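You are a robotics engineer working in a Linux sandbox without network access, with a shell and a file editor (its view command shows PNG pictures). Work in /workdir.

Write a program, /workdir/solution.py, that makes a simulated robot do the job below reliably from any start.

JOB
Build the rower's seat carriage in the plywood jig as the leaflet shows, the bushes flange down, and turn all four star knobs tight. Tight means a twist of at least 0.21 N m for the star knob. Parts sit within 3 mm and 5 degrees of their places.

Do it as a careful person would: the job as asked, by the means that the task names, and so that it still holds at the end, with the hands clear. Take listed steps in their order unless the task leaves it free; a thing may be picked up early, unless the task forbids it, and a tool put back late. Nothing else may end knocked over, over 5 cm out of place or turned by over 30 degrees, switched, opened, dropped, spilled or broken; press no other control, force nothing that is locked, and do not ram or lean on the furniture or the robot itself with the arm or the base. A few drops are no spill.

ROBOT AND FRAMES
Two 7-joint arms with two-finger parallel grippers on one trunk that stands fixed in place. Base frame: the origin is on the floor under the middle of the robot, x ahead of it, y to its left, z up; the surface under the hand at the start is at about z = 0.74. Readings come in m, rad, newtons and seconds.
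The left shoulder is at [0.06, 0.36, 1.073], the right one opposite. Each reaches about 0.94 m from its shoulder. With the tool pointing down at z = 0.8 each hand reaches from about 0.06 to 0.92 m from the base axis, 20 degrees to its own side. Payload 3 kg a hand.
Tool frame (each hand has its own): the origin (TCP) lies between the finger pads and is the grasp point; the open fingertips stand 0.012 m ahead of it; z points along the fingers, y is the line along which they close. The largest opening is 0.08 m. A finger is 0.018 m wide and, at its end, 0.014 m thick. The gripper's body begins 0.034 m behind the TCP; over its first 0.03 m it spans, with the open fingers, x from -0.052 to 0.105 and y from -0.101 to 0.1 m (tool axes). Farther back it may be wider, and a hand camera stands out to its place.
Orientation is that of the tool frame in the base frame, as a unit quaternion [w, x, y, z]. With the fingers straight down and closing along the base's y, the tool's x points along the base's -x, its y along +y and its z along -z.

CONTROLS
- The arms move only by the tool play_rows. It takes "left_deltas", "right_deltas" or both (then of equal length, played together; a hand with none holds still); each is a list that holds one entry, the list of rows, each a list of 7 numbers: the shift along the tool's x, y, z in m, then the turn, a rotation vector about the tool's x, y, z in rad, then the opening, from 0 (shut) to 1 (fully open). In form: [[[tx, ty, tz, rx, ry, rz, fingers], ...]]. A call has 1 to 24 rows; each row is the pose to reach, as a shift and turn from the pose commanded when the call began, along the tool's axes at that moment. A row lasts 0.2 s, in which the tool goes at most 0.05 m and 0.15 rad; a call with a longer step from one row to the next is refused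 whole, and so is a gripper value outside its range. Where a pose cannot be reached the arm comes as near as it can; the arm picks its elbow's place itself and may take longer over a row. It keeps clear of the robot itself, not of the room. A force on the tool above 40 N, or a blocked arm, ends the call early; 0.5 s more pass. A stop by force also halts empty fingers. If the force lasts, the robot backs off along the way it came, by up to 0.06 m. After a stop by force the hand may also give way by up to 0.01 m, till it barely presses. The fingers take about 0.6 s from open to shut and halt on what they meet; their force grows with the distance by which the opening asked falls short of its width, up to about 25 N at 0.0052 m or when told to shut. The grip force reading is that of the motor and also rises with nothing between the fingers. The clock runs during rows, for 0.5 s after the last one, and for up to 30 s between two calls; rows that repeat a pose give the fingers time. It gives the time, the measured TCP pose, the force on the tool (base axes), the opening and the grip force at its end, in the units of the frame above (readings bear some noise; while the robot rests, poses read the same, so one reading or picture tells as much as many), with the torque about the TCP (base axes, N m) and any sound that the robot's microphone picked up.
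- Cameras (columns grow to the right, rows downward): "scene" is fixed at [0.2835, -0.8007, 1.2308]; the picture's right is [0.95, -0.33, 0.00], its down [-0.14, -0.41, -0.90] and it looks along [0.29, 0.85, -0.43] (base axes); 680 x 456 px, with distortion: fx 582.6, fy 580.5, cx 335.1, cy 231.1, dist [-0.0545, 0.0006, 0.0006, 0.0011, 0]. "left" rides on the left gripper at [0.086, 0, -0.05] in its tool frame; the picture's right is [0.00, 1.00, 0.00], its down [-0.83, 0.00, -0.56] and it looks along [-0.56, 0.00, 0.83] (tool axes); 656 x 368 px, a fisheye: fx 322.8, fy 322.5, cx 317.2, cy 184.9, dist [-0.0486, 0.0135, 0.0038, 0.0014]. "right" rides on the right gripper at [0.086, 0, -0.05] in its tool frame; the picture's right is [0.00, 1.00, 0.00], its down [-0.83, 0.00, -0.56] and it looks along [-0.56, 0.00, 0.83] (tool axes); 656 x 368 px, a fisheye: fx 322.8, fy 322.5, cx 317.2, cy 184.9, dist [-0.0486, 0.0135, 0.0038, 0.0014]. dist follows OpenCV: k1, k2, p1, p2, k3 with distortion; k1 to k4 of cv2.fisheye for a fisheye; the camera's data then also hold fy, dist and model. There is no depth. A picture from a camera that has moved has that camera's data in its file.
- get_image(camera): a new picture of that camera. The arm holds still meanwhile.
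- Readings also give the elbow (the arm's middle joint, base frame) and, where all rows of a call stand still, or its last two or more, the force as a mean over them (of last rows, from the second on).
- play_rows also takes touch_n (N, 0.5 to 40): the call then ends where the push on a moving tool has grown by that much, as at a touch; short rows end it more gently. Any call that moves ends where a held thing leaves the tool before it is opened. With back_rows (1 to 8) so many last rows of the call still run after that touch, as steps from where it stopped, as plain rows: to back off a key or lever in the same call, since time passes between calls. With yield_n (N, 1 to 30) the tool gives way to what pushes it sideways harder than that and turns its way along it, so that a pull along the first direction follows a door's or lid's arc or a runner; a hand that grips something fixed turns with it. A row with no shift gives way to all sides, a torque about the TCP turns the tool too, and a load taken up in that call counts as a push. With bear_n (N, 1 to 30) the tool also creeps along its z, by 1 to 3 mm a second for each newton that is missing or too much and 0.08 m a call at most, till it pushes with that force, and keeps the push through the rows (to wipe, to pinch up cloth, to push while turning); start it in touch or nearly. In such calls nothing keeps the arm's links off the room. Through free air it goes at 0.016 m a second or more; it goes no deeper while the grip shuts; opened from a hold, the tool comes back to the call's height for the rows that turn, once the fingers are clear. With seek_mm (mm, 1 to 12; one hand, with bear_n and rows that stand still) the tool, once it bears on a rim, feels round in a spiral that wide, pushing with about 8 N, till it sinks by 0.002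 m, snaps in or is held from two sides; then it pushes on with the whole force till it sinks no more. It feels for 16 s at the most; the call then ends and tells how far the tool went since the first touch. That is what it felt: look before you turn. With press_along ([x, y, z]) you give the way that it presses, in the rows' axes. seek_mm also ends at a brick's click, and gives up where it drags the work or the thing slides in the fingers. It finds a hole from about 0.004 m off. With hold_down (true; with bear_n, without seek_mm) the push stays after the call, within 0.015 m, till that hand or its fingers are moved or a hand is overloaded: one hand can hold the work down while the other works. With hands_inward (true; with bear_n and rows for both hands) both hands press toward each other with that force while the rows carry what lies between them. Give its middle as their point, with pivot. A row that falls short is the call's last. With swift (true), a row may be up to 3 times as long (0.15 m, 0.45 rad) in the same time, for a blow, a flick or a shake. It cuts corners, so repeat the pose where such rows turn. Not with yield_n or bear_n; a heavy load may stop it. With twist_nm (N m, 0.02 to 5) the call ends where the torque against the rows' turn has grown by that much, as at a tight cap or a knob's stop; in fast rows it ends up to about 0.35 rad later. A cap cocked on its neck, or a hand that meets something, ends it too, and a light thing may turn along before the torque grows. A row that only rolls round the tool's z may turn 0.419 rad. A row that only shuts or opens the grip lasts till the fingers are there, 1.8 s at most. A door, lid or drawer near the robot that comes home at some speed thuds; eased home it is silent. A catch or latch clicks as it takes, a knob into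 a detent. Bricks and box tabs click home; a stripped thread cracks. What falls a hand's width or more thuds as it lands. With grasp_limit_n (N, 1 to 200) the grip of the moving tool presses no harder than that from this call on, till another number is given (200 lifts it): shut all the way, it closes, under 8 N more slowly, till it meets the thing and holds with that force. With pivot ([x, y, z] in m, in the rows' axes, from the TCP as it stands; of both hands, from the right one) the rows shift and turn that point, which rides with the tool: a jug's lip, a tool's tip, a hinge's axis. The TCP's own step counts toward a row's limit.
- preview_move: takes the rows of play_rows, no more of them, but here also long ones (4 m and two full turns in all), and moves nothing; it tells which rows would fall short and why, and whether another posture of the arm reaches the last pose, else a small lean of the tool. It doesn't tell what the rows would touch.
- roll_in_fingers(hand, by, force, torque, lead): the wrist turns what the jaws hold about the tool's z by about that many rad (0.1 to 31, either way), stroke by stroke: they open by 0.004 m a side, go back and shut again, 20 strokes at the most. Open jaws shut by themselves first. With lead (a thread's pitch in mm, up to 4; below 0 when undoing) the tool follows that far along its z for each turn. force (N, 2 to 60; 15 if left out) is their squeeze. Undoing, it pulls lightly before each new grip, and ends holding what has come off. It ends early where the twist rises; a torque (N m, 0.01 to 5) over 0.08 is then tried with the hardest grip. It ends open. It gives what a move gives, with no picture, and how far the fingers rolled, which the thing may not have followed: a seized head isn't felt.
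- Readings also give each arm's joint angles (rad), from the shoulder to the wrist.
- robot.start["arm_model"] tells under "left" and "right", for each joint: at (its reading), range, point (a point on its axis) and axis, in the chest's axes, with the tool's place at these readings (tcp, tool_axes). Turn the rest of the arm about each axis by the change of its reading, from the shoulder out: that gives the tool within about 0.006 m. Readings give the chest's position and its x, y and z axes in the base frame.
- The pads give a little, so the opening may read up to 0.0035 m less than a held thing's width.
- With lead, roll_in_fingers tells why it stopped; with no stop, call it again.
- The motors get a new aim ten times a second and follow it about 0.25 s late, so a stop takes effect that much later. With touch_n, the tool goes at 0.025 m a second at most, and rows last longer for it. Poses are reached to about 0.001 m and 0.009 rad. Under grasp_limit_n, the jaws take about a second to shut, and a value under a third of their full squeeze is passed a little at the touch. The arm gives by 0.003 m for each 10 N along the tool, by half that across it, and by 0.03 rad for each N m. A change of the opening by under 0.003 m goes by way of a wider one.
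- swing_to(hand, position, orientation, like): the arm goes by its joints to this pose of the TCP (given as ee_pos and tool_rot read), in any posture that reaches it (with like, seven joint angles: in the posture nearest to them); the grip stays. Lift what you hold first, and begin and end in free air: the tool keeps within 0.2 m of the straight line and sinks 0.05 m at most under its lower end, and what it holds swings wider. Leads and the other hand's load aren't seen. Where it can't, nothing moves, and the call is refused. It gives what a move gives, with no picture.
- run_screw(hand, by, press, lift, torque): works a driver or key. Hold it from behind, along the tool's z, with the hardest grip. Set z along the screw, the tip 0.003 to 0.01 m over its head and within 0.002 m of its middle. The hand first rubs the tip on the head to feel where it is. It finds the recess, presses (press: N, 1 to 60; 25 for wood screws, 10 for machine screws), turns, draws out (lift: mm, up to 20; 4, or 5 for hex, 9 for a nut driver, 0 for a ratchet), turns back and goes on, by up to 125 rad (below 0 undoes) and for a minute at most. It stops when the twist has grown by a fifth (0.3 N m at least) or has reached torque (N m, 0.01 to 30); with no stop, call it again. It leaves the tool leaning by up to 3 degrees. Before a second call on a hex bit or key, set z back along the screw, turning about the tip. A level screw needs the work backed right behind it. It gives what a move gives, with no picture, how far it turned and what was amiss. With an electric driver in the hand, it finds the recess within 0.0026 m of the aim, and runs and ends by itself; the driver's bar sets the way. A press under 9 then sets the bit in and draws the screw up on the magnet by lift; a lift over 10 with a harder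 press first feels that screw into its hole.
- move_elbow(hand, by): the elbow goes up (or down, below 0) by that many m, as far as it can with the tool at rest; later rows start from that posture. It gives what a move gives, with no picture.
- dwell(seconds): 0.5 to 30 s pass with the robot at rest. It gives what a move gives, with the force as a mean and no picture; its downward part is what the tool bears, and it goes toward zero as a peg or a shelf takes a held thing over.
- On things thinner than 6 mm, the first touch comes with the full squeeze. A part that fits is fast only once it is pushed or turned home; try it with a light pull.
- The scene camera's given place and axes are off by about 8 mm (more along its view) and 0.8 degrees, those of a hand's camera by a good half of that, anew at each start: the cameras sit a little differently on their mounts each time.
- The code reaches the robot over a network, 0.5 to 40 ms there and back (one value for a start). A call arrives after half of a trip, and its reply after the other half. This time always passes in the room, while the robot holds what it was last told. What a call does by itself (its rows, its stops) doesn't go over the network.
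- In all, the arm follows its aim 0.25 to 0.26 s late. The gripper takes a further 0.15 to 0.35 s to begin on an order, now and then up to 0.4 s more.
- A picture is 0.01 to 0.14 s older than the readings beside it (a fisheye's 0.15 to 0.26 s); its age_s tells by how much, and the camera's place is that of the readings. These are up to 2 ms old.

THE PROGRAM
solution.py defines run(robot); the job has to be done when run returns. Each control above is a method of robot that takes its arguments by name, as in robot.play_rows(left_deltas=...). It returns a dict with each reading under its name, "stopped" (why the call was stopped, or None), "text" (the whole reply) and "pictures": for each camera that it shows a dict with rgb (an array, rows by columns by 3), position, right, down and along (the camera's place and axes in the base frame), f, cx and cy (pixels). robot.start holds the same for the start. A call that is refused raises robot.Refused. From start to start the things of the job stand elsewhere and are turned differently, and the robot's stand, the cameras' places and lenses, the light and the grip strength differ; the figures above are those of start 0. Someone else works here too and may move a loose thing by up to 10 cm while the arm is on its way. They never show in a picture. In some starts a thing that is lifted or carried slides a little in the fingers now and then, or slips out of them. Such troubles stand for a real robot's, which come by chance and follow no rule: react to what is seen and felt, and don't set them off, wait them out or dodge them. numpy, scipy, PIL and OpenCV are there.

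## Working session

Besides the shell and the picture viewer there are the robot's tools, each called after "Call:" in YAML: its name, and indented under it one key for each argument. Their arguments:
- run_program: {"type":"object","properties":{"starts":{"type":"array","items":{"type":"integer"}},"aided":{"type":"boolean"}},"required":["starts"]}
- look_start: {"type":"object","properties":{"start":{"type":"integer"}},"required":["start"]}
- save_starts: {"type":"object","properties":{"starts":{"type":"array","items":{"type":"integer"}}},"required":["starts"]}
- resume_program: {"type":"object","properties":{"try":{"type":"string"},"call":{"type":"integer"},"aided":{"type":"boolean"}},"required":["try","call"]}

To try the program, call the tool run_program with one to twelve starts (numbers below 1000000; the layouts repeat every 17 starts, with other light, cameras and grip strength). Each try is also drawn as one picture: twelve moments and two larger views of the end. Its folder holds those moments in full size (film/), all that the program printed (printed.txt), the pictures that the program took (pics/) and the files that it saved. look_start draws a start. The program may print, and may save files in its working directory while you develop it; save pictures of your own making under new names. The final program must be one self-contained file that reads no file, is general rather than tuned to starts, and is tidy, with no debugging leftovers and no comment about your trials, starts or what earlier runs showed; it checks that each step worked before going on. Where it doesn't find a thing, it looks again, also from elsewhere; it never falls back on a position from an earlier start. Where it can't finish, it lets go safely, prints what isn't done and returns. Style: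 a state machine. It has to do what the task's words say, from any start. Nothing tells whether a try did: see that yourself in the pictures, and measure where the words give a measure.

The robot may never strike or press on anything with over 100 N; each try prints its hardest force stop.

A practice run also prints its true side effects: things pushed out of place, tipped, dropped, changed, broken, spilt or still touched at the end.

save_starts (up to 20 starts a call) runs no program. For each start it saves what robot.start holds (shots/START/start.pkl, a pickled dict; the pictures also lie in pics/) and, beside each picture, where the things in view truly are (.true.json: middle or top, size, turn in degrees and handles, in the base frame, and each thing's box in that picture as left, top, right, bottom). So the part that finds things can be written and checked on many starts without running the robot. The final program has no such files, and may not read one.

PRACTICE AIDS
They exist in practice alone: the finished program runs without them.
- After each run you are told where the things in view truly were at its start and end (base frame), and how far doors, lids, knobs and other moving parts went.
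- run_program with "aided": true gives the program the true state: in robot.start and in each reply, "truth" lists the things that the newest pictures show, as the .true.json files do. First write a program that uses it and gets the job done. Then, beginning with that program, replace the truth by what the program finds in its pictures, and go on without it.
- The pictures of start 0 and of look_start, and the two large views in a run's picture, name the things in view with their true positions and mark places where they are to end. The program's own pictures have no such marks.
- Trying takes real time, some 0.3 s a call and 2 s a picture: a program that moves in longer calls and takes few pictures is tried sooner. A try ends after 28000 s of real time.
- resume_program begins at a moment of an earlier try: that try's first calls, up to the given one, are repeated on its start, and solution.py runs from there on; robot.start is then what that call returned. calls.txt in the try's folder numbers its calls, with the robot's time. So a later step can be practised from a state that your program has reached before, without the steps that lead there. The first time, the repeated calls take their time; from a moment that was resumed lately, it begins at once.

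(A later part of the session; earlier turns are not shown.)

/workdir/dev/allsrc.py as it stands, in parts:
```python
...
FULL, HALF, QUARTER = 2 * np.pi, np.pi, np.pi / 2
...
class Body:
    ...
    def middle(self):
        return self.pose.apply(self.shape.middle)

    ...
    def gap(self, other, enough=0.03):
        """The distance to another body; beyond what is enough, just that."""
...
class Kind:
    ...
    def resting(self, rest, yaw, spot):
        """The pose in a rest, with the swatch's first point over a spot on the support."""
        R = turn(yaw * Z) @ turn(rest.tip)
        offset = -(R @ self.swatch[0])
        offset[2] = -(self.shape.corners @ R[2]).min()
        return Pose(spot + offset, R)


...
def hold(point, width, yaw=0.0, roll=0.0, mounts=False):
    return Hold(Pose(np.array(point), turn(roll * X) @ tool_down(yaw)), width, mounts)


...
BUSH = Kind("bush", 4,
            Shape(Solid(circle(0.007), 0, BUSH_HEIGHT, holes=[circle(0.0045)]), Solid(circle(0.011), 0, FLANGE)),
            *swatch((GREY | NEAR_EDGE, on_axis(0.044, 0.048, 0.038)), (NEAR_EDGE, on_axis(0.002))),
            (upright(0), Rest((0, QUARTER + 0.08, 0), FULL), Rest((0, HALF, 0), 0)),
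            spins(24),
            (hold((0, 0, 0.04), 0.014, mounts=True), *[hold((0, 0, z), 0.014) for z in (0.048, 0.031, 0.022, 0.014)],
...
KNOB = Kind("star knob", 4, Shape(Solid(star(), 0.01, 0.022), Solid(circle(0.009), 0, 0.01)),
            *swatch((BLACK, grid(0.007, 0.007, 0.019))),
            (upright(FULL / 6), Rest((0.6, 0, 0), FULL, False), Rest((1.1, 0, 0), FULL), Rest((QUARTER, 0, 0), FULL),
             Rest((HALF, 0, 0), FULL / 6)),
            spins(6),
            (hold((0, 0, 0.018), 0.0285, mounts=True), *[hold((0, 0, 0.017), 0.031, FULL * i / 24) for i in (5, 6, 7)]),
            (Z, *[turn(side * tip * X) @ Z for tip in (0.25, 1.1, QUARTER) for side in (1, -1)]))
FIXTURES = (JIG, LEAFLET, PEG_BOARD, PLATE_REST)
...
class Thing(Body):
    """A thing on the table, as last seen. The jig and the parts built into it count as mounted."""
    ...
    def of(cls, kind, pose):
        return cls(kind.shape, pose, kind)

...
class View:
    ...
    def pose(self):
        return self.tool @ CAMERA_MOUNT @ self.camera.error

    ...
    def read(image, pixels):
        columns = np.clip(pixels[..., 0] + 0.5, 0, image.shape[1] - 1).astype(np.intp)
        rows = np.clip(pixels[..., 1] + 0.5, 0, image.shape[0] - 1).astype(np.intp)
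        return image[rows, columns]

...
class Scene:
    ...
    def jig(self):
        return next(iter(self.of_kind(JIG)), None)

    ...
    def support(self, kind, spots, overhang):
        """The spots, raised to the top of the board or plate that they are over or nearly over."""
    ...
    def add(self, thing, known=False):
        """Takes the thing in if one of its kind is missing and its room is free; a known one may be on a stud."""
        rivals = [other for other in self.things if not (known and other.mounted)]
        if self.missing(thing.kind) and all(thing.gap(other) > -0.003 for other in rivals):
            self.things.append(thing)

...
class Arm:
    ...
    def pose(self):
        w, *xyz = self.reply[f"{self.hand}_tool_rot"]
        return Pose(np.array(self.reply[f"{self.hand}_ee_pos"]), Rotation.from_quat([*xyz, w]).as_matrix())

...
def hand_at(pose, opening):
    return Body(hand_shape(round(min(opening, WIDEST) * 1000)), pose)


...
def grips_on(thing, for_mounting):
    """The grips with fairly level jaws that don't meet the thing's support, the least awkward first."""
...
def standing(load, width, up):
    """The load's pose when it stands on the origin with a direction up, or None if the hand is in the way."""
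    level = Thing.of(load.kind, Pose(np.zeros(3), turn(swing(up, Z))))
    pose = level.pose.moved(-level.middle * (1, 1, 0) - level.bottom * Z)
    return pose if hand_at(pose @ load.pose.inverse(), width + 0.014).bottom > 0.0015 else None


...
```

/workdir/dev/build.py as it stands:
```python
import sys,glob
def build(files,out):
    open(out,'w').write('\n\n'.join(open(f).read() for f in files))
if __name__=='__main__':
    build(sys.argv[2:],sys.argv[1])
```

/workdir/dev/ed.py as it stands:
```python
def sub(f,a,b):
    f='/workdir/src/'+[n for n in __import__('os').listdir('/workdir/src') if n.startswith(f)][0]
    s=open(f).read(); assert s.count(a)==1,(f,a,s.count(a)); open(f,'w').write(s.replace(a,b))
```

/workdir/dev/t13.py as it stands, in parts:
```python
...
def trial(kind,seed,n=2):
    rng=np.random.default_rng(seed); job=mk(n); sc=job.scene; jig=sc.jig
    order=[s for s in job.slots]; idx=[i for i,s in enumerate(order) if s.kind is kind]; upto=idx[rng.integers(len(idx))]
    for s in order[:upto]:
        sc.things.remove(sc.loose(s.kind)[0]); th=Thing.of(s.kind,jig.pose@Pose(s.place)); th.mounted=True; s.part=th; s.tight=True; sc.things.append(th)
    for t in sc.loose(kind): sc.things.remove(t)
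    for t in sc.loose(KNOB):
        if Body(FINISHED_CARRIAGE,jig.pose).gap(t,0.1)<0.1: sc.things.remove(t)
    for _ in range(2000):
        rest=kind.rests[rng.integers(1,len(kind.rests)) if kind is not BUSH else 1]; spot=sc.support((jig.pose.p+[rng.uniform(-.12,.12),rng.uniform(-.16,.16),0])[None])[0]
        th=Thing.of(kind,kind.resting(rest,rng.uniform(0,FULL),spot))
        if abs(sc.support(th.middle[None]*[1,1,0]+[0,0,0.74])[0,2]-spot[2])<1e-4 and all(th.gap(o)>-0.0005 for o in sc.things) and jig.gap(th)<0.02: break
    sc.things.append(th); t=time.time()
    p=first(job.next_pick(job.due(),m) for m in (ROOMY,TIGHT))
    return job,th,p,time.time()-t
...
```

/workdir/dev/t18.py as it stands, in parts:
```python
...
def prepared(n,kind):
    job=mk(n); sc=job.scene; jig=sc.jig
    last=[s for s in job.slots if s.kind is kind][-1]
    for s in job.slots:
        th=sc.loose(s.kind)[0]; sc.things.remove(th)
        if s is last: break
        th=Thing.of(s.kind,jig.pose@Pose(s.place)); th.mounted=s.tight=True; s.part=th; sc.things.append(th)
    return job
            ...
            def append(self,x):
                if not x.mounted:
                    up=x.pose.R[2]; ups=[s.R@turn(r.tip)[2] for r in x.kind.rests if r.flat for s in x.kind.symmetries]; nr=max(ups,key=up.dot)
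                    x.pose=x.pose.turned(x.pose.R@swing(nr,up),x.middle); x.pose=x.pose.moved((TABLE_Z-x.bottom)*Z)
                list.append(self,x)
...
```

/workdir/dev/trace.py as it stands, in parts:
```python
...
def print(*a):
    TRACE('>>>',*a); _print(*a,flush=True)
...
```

```bash
cd /workdir/dev; python3 - <<'E'
from ed import sub
sub('m2','''            (hold((0, 0, 0.018), 0.0285, mounts=True), *[hold((0, 0, 0.017), 0.031, FULL * i / 24) for i in (5, 6, 7)]),''',
'''            (hold((0, 0, 0.018), 0.0285, mounts=True),
             *[hold((0, 0, z), 0.031, FULL * i / 24, roll) for z, roll in ((0.017, 0), (0.01, HALF)) for i in (5, 6, 7)]),''')
s=open('t13.py').read()
s=s.replace("sc.support((jig.pose.p+[rng.uniform(-.12,.12),rng.uniform(-.16,.16),0])[None])","sc.support(kind,(jig.pose.p+[rng.uniform(-.15,.15),rng.uniform(-.19,.19),0])[None],0.001)").replace("sc.support(th.middle[None]*[1,1,0]+[0,0,0.74])","sc.support(kind,th.middle[None]*[1,1,0]+[0,0,0.74],0.001)")
s=s.replace("rest=kind.rests[rng.integers(1,len(kind.rests)) if kind is not BUSH else 1]","rs=[r for r in kind.rests if r.flat]; rest=rs[rng.integers(0 if kind is KNOB else 1,len(rs)) if kind is not BUSH else 1]").replace("jig.gap(th)<0.02","jig.gap(th,0.05)<0.04")
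open('t13.py','w').write(s)
E
(timeout 560 python3 t13.py 'star knob' 0 40 > o1.txt 2>&1) & timeout 560 python3 t18.py 'star knob' 2 9; wait; cat o1.txt
```

```text
13 [1.1 0.  0. ] [0.55 0.3 ] 2s [star knob left m5 [0.54 0.31] tilt 33->30 at [0.42 0.04] up 1.0 1s] stL
4 [1.6 0.  0. ] [ 0.44 -0.13] 2s [star knob right m12 [ 0.45 -0.13] tilt 45->31 at [ 0.42 -0.04] up 1.0 1s] stR
4 [3.1 0.  0. ] [ 0.48 -0.  ] 2s STUCK star knob
8 [1.1 0.  0. ] [0.57 0.06] 2s [star knob left m12 [0.57 0.06] tilt 18->45 at [ 0.5 -0. ] up 1.0 1s] stR
15 [1.6 0.  0. ] [0.56 0.39] 1s [star knob left m12 [0.56 0.38] tilt 23->53 at [0.42 0.04] up 1.0 1s] stL
12 [3.1 0.  0. ] [ 0.72 -0.26] 2s STUCK star knob
16 [1.1 0.  0. ] [0.8  0.19] 2s [star knob left m5 [0.81 0.2 ] tilt 16->52 at [ 0.46 -0.  ] up 1.0 1s] stR
3 [1.6 0.  0. ] [0.8  0.14] 3s [star knob left m12 [0.81 0.14] tilt 15->12 at [ 0.46 -0.  ] up 0.5 1s] [star knob right m12 [ 0.46 -0.  ] tilt 11->52 at [0.42 0.04] up 1.0 1s] stL
7 [3.1 0.  0. ] [ 0.51 -0.27] 3s STUCK star knob
0 [0.013 0.165 0.02 ] [-0. -0. -1.] 2s NONE
1 [-0.023  0.125  0.023] [0. 0. 1.] 4s True m0.005 w0.031 tilt15
2 [-0.064  0.125  0.025] [ 0.49 -0.75  0.45] 2s True m0.005 w0.031 tilt12
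3 [-0.079  0.114  0.023] [0. 0. 1.] 1s True m0.012 w0.0285 tilt23
4 [0.003 0.181 0.02 ] [ 0. -0. -1.] 2s NONE
5 [-0.02  0.18  0.02] [-0. -0. -1.] 2s NONE
6 [-0.053 -0.055  0.092] [0.71 0.7  0.  ] 1s True m0.005 w0.031 tilt23
7 [-0.022 -0.106  0.026] [0.58 0.82 0.  ] 21s True m0.002 w0.031 tilt23
8 [-0.038 -0.029  0.092] [0.72 0.7  0.  ] 1s True m0.005 w0.031 tilt0
9 [-0.064  0.039  0.089] [-0. -0. -1.] 2s NONE
10 [-0.015  0.177  0.024] [-0.89 -0.46  0.  ] 13s NONE
11 [ 0.049 -0.085  0.089] [0. 0. 1.] 0s True m0.005 w0.0285 tilt0
12 [-0.031 -0.064  0.091] [ 0.78 -0.43  0.45] 0s True m0.005 w0.031 tilt11
13 [-0.027  0.007  0.089] [ 0. -0. -1.] 3s NONE
14 [-0.042  0.077  0.089] [-0. -0. -1.] 3s NONE
15 [-0.005  0.182  0.024] [-0.98 -0.2   0.  ] 14s NONE
16 [ 0.081 -0.033  0.023] [-0.  0. -1.] 3s NONE
17 [-0.034 -0.027  0.089] [0. 0. 1.] 0s True m0.005 w0.0285 tilt0
18 [ 0.015 -0.043  0.089] [0. 0. 1.] 0s True m0.005 w0.0285 tilt0
19 [-0.019  0.041  0.092] [-0.97  0.23  0.  ] 0s True m0.002 w0.031 tilt45
20 [-0.01  -0.077  0.089] [0. 0. 1.] 0s True m0.005 w0.0285 tilt0
21 [-0.042 -0.026  0.091] [-0.74  0.5   0.45] 0s True m0.005 w0.031 tilt11
22 [-0.015 -0.063  0.092] [ 0.98 -0.21  0.  ] 1s True m0.002 w0.031 tilt23
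23 [-0.027  0.012  0.091] [-0.81  0.36  0.45] 0s True m0.005 w0.031 tilt11
24 [-0.028  0.021  0.091] [-0.04  0.89  0.45] 14s True m0.0 w0.031 tilt35
25 [-0.044  0.109  0.023] [0. 0. 1.] 4s True m0.005 w0.031 tilt15
26 [0.071 0.171 0.023] [-0.27 -0.85  0.45] 2s True m0.005 w0.031 tilt3
27 [-0.043  0.096  0.023] [0. 0. 1.] 5s True m0.005 w0.031 tilt23
28 [-0.047 -0.123  0.023] [-0.  0. -1.] 2s NONE
29 [-0.002 -0.086  0.089] [0. 0. 1.] 0s True m0.005 w0.0285 tilt0
30 [-0.054 -0.12   0.023] [0. 0. 1.] 4s True m0.005 w0.0285 tilt8
31 [0.041 0.036 0.089] [0. 0. 1.] 6s True m0.005 w0.031 tilt0
32 [ 0.005 -0.041  0.091] [-0.82 -0.36  0.45] 23s NONE
33 [0.082 0.115 0.023] [0. 0. 1.] 4s True m0.005 w0.031 tilt23
34 [0.01  0.182 0.023] [-0.47 -0.76  0.45] 3s True m0.005 w0.031 tilt4
35 [-0.01   0.172  0.023] [-0.29 -0.84  0.45] 2s True m0.002 w0.031 tilt22
36 [0.047 0.165 0.02 ] [0. 0. 1.] 0s True m0.005 w0.0285 tilt0
37 [-0.051 -0.003  0.092] [-0.73  0.68  0.  ] 0s True m0.002 w0.031 tilt45
38 [-0.07   0.079  0.025] [-0.67  0.59  0.45] 0s True m0.005 w0.031 tilt18
39 [0.082 0.004 0.023] [0. 0. 1.] 8s True m0.002 w0.0285 tilt8
```

```bash
cd /workdir/dev; cat > t19.py <<'E'
from t18 import *
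job=prepared(4,KNOB); sc=job.scene; th=Thing.of(KNOB,KNOB.resting(KNOB.rests[-1],0.3,np.array([0.48,0,0.74]))); sc.things.append(th)
gs=grips_on(th,False); print(len(gs)); seen=set()
for g in gs:
    st=[bool(standing(g.load,g.width,up)) for up in KNOB.stands]; tilt=round(np.degrees(np.arccos(min(1,-g.tool.R[2,2]))))
    k=(tilt,round(g.back*1000,1),g.width,tuple(st))
    if k not in seen: seen.add(k); print(k,round(hand_at(g.tool,g.width+0.02).gap(th)*1000,1))
E
python3 t19.py | sort | head -50
```

```text
(0, 4.0, 0.031, (False, False, False, False, False, False, False)) 10.0
(0, 7.0, 0.031, (False, False, False, False, False, False, False)) 10.0
(0, np.float64(2.0), 0.031, (False, False, False, False, False, False, False)) 10.0
(15, 7.0, 0.031, (False, False, False, False, False, False, False)) 10.0
(15, np.float64(4.1), 0.031, (False, False, False, False, False, False, False)) 10.0
(22, 7.0, 0.031, (False, False, False, False, False, False, False)) 10.0
(22, np.float64(4.9), 0.031, (False, False, False, False, False, False, False)) 10.0
(23, 7.0, 0.031, (False, False, False, False, False, False, False)) 10.0
(23, np.float64(4.9), 0.031, (False, False, False, False, False, False, False)) 10.0
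(30, 7.0, 0.031, (False, False, False, False, False, False, False)) 10.0
(30, np.float64(5.6), 0.031, (False, False, False, False, False, False, False)) 10.0
(38, 7.0, 0.031, (False, False, False, False, False, False, False)) 10.0
(38, np.float64(6.3), 0.031, (False, False, False, False, False, False, False)) 10.0
(45, 7.0, 0.031, (False, False, False, False, False, False, False)) 10.0
(45, np.float64(6.9), 0.031, (False, False, False, False, False, False, False)) 10.0
(52, np.float64(7.3), 0.031, (False, False, False, False, False, False, False)) 9.3
(53, np.float64(7.3), 0.031, (False, False, False, False, False, False, False)) 10.0
(8, 4.0, 0.031, (False, False, False, False, False, False, False)) 10.0
(8, 7.0, 0.031, (False, False, False, False, False, False, False)) 10.0
(8, np.float64(3.1), 0.031, (False, False, False, False, False, False, False)) 10.0
468
```

```bash
cd /workdir/dev; python3 - <<'E'
from ed import sub
sub('m2','for tip in (0.25, 1.1, QUARTER) for side','for tip in (0.25, 1.1, QUARTER, 1.98) for side')
E
python3 t19.py | sort | grep True;  timeout 560 python3 t18.py 'star knob' 2 6; grep -h "DROP\|survey" ../runs/015_*/trace.txt | grep -A1 "DROP star" | cut -c1-260 | head -40
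```

```text
(15, 7.0, 0.031, (False, False, False, False, False, False, False, False, True)) 9.5
(15, np.float64(4.1), 0.031, (False, False, False, False, False, False, False, False, True)) 9.5
(22, 7.0, 0.031, (False, False, False, False, False, False, False, False, True)) 9.5
(22, np.float64(4.9), 0.031, (False, False, False, False, False, False, False, False, True)) 9.5
(23, 7.0, 0.031, (False, False, False, False, False, False, False, False, True)) 9.5
(23, np.float64(4.9), 0.031, (False, False, False, False, False, False, False, False, True)) 9.5
(30, 7.0, 0.031, (False, False, False, False, False, False, False, False, True)) 9.5
(30, np.float64(5.6), 0.031, (False, False, False, False, False, False, False, False, True)) 9.5
(38, 7.0, 0.031, (False, False, False, False, False, False, False, True, False)) 9.2
(38, np.float64(6.3), 0.031, (False, False, False, False, False, False, False, True, False)) 9.3
(45, 7.0, 0.031, (False, False, False, False, False, False, False, True, False)) 9.4
(45, np.float64(6.9), 0.031, (False, False, False, False, False, False, False, True, False)) 9.4
(52, np.float64(7.3), 0.031, (False, False, False, False, False, False, False, True, False)) 9.3
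(53, np.float64(7.3), 0.031, (False, False, False, False, False, False, False, True, False)) 10.0
13 [1.1 0.  0. ] [0.55 0.3 ] 2s [star knob left m5 [0.54 0.31] tilt 33->30 at [0.42 0.04] up 1.0 1s] stL
4 [1.6 0.  0. ] [ 0.44 -0.13] 2s [star knob right m12 [ 0.45 -0.13] tilt 45->31 at [ 0.42 -0.04] up 1.0 1s] stR
4 [3.1 0.  0. ] [ 0.48 -0.  ] 67s [star knob right m12 [ 0.48 -0.  ] tilt 52->14 at [0.42 0.04] up -0.0 63s] [star knob left m2 [0.42 0.04] tilt 23->53 at [ 0.42 -0.04] up 1.0 1s] stR
8 [1.1 0.  0. ] [0.57 0.06] 2s [star knob left m12 [0.57 0.06] tilt 18->45 at [ 0.5 -0. ] up 1.0 1s] stR
15 [1.6 0.  0. ] [0.56 0.39] 2s [star knob left m12 [0.56 0.38] tilt 23->53 at [0.42 0.04] up 1.0 1s] stL
12 [3.1 0.  0. ] [ 0.72 -0.26] 49s [star knob right m12 [ 0.72 -0.26] tilt 38->29 at [ 0.58 -0.16] up -0.0 46s] [star knob right m5 [ 0.58 -0.16] tilt 45->31 at [ 0.5  -0.16] up 1.0 1s] stR
[1071 v141 c855] DROP star knob [0.681 0.09  0.89 ]
[1125 v159 c914] survey 18 (leaflet [0.972 0.092 0.873] 0.8) (star knob [0.685 0.236 0.762] 0.737) missing []
--
[1172 v133 c785] DROP star knob [ 0.451 -0.176  0.835]
[1220 v151 c845] survey 18 (jig [0.608 0.05  0.782] 0.423) (leaflet [0.915 0.033 0.873] 0.753) missing []
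--
[1692 v179 c1061] DROP star knob [0.765 0.342 0.89 ]
[1737 v197 c1122] survey 18 (jig [0.607 0.1   0.782] 0.328) (leaflet [0.924 0.101 0.873] 0.823) missing []
--
[1076 v135 c788] DROP star knob [0.513 0.051 0.85 ]
[1129 v153 c848] survey 18 (leaflet [ 0.924 -0.087  0.873] 0.809) (star knob [0.501 0.241 0.75 ] 0.769) (star knob [0.501 0.086 0.755] 0.618) missing []
--
[ 899 v137 c767] DROP star knob [0.635 0.075 0.866]
[ 964 v155 c827] survey 18 (jig [0.607 0.    0.783] 0.464) (leaflet [0.922 0.    0.873] 0.809) missing ['plate rest', 'star knob']
```

```bash
cd /workdir/dev; python3 - <<'E'
from ed import sub
sub('m2','QUARTER, 1.98)','QUARTER, 1.8)')
E
python3 t19.py | sort | grep True; (timeout 500 python3 t13.py 'bush' 0 30 > o1.txt 2>&1) &  timeout 560 python3 t18.py 'star knob' 2 9 | grep '3.1'; wait; cat o1.txt
```

```text
(22, 7.0, 0.031, (False, False, False, False, False, False, False, False, True)) 9.5
(22, np.float64(4.9), 0.031, (False, False, False, False, False, False, False, False, True)) 9.5
(23, 7.0, 0.031, (False, False, False, False, False, False, False, False, True)) 9.5
(23, np.float64(4.9), 0.031, (False, False, False, False, False, False, False, False, True)) 9.5
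(30, 7.0, 0.031, (False, False, False, False, False, False, False, False, True)) 9.5
(30, np.float64(5.6), 0.031, (False, False, False, False, False, False, False, False, True)) 9.5
(45, 7.0, 0.031, (False, False, False, False, False, False, False, True, False)) 9.4
(45, np.float64(6.9), 0.031, (False, False, False, False, False, False, False, True, False)) 9.4
(52, np.float64(7.3), 0.031, (False, False, False, False, False, False, False, True, False)) 9.3
(53, np.float64(7.3), 0.031, (False, False, False, False, False, False, False, True, False)) 9.3
4 [3.1 0.  0. ] [ 0.48 -0.  ] 31s [star knob right m12 [ 0.48 -0.  ] tilt 52->24 at [0.42 0.04] up -0.0 27s] [star knob left m2 [0.42 0.04] tilt 23->53 at [ 0.42 -0.04] up 1.0 2s] stR
12 [3.1 0.  0. ] [ 0.72 -0.26] 16s [star knob right m12 [ 0.72 -0.26] tilt 45->32 at [ 0.58 -0.16] up -0.0 14s] [star knob right m5 [ 0.58 -0.16] tilt 45->31 at [ 0.5  -0.16] up 1.0 1s] stR
7 [3.1 0.  0. ] [ 0.51 -0.27] 31s [star knob right m12 [ 0.51 -0.27] tilt 45->32 at [ 0.5 -0. ] up -0.0 29s] [star knob right m12 [ 0.5 -0. ] tilt 23->53 at [ 0.46 -0.04] up 1.0 1s] stR
0 [-0.062 -0.03   0.031] [ 0.77 -0.63 -0.08] 12s NONE
1 [-0.065 -0.013  0.031] [ 0.47 -0.88 -0.08] 8s True m0.0 w0.014 tilt3
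2 [-0.076  0.11   0.021] [ 0.84  0.54 -0.08] 2s True m0.005 w0.052 tilt16
3 [-0.063  0.123  0.021] [-0.87 -0.49 -0.08] 1s True m0.012 w0.052 tilt9
4 [-0.012  0.172  0.018] [ 0.87  0.48 -0.08] 4s False m0.012 w0.022 tilt0
5 [-0.024  0.013  0.031] [-0.44 -0.89 -0.08] 9s True m-0.002 w0.014 tilt3
6 [-0.033  0.036  0.031] [ 0.72  0.69 -0.08] 8s True m0.0 w0.052 tilt38
7 [-0.058 -0.102  0.021] [-0.03  1.   -0.08] 2s True m0.002 w0.014 tilt18
8 [ 0.049 -0.007  0.031] [-0.78 -0.62 -0.08] 7s True m0.0 w0.014 tilt3
9 [0.053 0.172 0.018] [ 0.64 -0.77 -0.08] 1s True m0.005 w0.052 tilt5
10 [-0.06   0.053  0.031] [ 0.56  0.82 -0.08] 1s True m0.005 w0.052 tilt16
11 [-0.018  0.035  0.031] [ 0.98  0.18 -0.08] 8s True m-0.002 w0.014 tilt12
12 [-0.033 -0.083  0.031] [ 0.48  0.87 -0.08] 2s True m0.005 w0.014 tilt18
13 [-0.08   0.11   0.021] [ 0.87  0.49 -0.08] 2s True m0.005 w0.052 tilt16
14 [ 0.024 -0.014  0.031] [-0.49 -0.87 -0.08] 7s True m0.0 w0.014 tilt3
15 [-0.064 -0.014  0.031] [ 0.99 -0.15 -0.08] 1s True m0.005 w0.014 tilt10
16 [0.04  0.176 0.018] [ 0.99 -0.09 -0.08] 1s True m0.005 w0.052 tilt16
17 [0.015 0.088 0.031] [ 0.99  0.1  -0.08] 2s True m0.002 w0.052 tilt16
18 [ 0.01  -0.022  0.031] [ 0.72  0.69 -0.08] 7s True m-0.002 w0.014 tilt20
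19 [-0.06   0.1    0.021] [ 0.19 -0.98 -0.08] 2s True m0.002 w0.014 tilt3
20 [0.056 0.095 0.031] [ 0.15 -0.99 -0.08] 1s True m0.005 w0.052 tilt9
21 [0.055 0.174 0.018] [-0.88  0.46 -0.08] 1s True m0.005 w0.052 tilt5
22 [ 0.033 -0.021  0.031] [ 0.16  0.98 -0.08] 7s True m0.0 w0.014 tilt10
23 [-0.042 -0.064  0.031] [ 0.92  0.39 -0.08] 7s False m0.012 w0.044 tilt0
24 [-0.011  0.029  0.031] [-1.   -0.04 -0.08] 2s True m0.002 w0.052 tilt16
25 [0.022 0.032 0.031] [ 0.89  0.44 -0.08] 2s True m0.005 w0.052 tilt9
26 [0.052 0.17  0.018] [ 0.95 -0.3  -0.08] 1s True m0.005 w0.052 tilt16
27 [-0.04  -0.107  0.021] [ 0.64 -0.77 -0.08] 1s True m0.005 w0.052 tilt5
28 [ 0.075 -0.025  0.021] [-0.27  0.96 -0.08] 6s True m-0.002 w0.052 tilt9
29 [ 0.004 -0.011  0.031] [-0.1   0.99 -0.08] 2s True m0.002 w0.014 tilt3
```

```bash
cd /workdir/dev; (timeout 550 python3 t5.py 0 1 2 3 4 5 6 7 > o1.txt 2>&1) & timeout 550 python3 t5.py 8 9 10 11 12 13 15 16 > o2.txt 2>&1; wait; cat o1.txt o2.txt | cut -c1-420; cd ..; python3 dev/build.py solution.py src/m*.py dev/trace.py dev/drop.py; python3 -c "import solution"
```

```text
0 13s views9+9 buL buL buL buL laR laR smR smR seL coR stL5 stL stL [star knob left m12 [0.89 0.38] tilt 15->15 at [ 0.46 -0.  ] up 1.0 2s] stR views9+9
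1 11s views9+9 buL buL buL buL laL laR smR smL seL coR stL stL5 stL stL views9+9
2 16s views9+9 [rescue star knob right m12 [ 0.79 -0.01] tilt 7->8 at [0.46 0.04] up 1.0 2s] buL buL buL buL laR laR smR smR seL [cover plate right m12 [ 0.89 -0.34] tilt 12->15 at [ 0.46 -0.12] up 1.0 1s] coR stL5 stL5 stL stL views9+9
3 14s views9+9 buL buL buL buL* laR laR smR smR seR* [cover plate right m12 [ 0.86 -0.31] tilt 7->15 at [ 0.46 -0.  ] up 1.0 1s] coR stL stL stL5 stL views9+9
4 11s views9+9 [rescue star knob left m12 [0.77 0.16] tilt 0->0 at [ 0.42 -0.2 ] up 1.0 1s] buL buL buL buL laL laR smR smR seL coR stL stL stR stL views9+9
5 16s views9+9 [rescue star knob left m2 [0.66 0.25] tilt 3->45 at [0.42 0.24] up 1.0 1s] buL buL buL [bush left m5 [0.71 0.24] tilt 3->3 at [ 0.7  -0.12] up -0.1 3s] [bush right m2 [ 0.7  -0.12] tilt 12->82 at [ 0.46 -0.24] up 1.0 1s] buR laR laL smL smR seL coR stL5 stL stL stL views9+9
6 15s views9+9 [rescue star knob right m5 [ 0.73 -0.1 ] tilt 0->0 at [0.42 0.12] up 1.0 4s] [rescue star knob right m12 [ 0.78 -0.03] tilt 8->8 at [0.5  0.24] up 1.0 2s] buL buR buL buL laR laR smR smR seL coR* stR5 stL stL stL views9+9
7 15s views9+9 [rescue star knob right m12 [ 0.58 -0.04] tilt 8->8 at [ 0.5  -0.08] up 1.0 1s] [rescue star knob left m12 [0.85 0.02] tilt 22->23 at [ 0.42 -0.2 ] up 1.0 1s] buL buL buL [bush left m12 [0.65 0.4 ] tilt 12->82 at [0.42 0.16] up 1.0 2s] buR laR laR smR smR seR coR stR stR stL [star knob left m5 [0.94 0.35] tilt 38->38 at [ 0.5 -0. ] up 1.0 2s] stR views9+9
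8 16s views9+9 [rescue star knob right m12 [ 0.82 -0.06] tilt 7->8 at [0.5  0.04] up 1.0 2s] buL buL buL buL* laR laL smR smR seL coR stL stL stL [star knob left m12 [0.91 0.5 ] tilt 30->30 at [ 0.5 -0. ] up 1.0 2s] stR views9+9
9 17s views9+9 [rescue star knob left m5 [0.57 0.21] tilt 0->0 at [0.42 0.04] up 1.0 5s] buL buL buL buL laR laR smR smR seL coR stL stL stL stL views9+9
10 14s views9+9 buL buL buL buL laR laR smR smR seL coR stL5 stL stL stL* views9+9
11 11s views9+9 [rescue star knob right m12 [ 0.49 -0.04] tilt 0->0 at [ 0.42 -0.04] up 1.0 1s] buL buL buL buL laR laR smR smR seL coR stR stL stL stL5 views9+9
12 17s views9+9 [rescue star knob left m5 [0.73 0.16] tilt 7->8 at [0.42 0.04] up 1.0 4s] buL buL buL buL laR laR smR smR seL [cover plate right m12 [ 0.76 -0.26] tilt 3->8 at [ 0.58 -0.16] up 1.0 1s] coR stR5 stL stL5 stL views9+9
13 9s views9+9 buL buL buL buL laL laR smR smR seL coR stL stL5 stL stL views9+9
15 11s views9+9 buL buL buL buL laR laR smR smR seL5 coR stL5 stL stL [star knob left m12 [0.91 0.27] tilt 23->23 at [ 0.42 -0.  ] up 1.0 1s] stR views9+9
16 18s views9+9 buL buL [bush left m12 [0.89 0.21] tilt 15->15 at [ 0.5 -0. ] up 1.0 2s] buR [bush left m12 [0.66 0.41] tilt 2->3 at [ 0.5 -0. ] up -0.1 2s] [bush right m5 [ 0.5 -0. ] tilt 12->82 at [ 0.42 -0.2 ] up 1.0 2s] buR laR laL* smR smR seL coR* stR stL stL stL views9+9
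```

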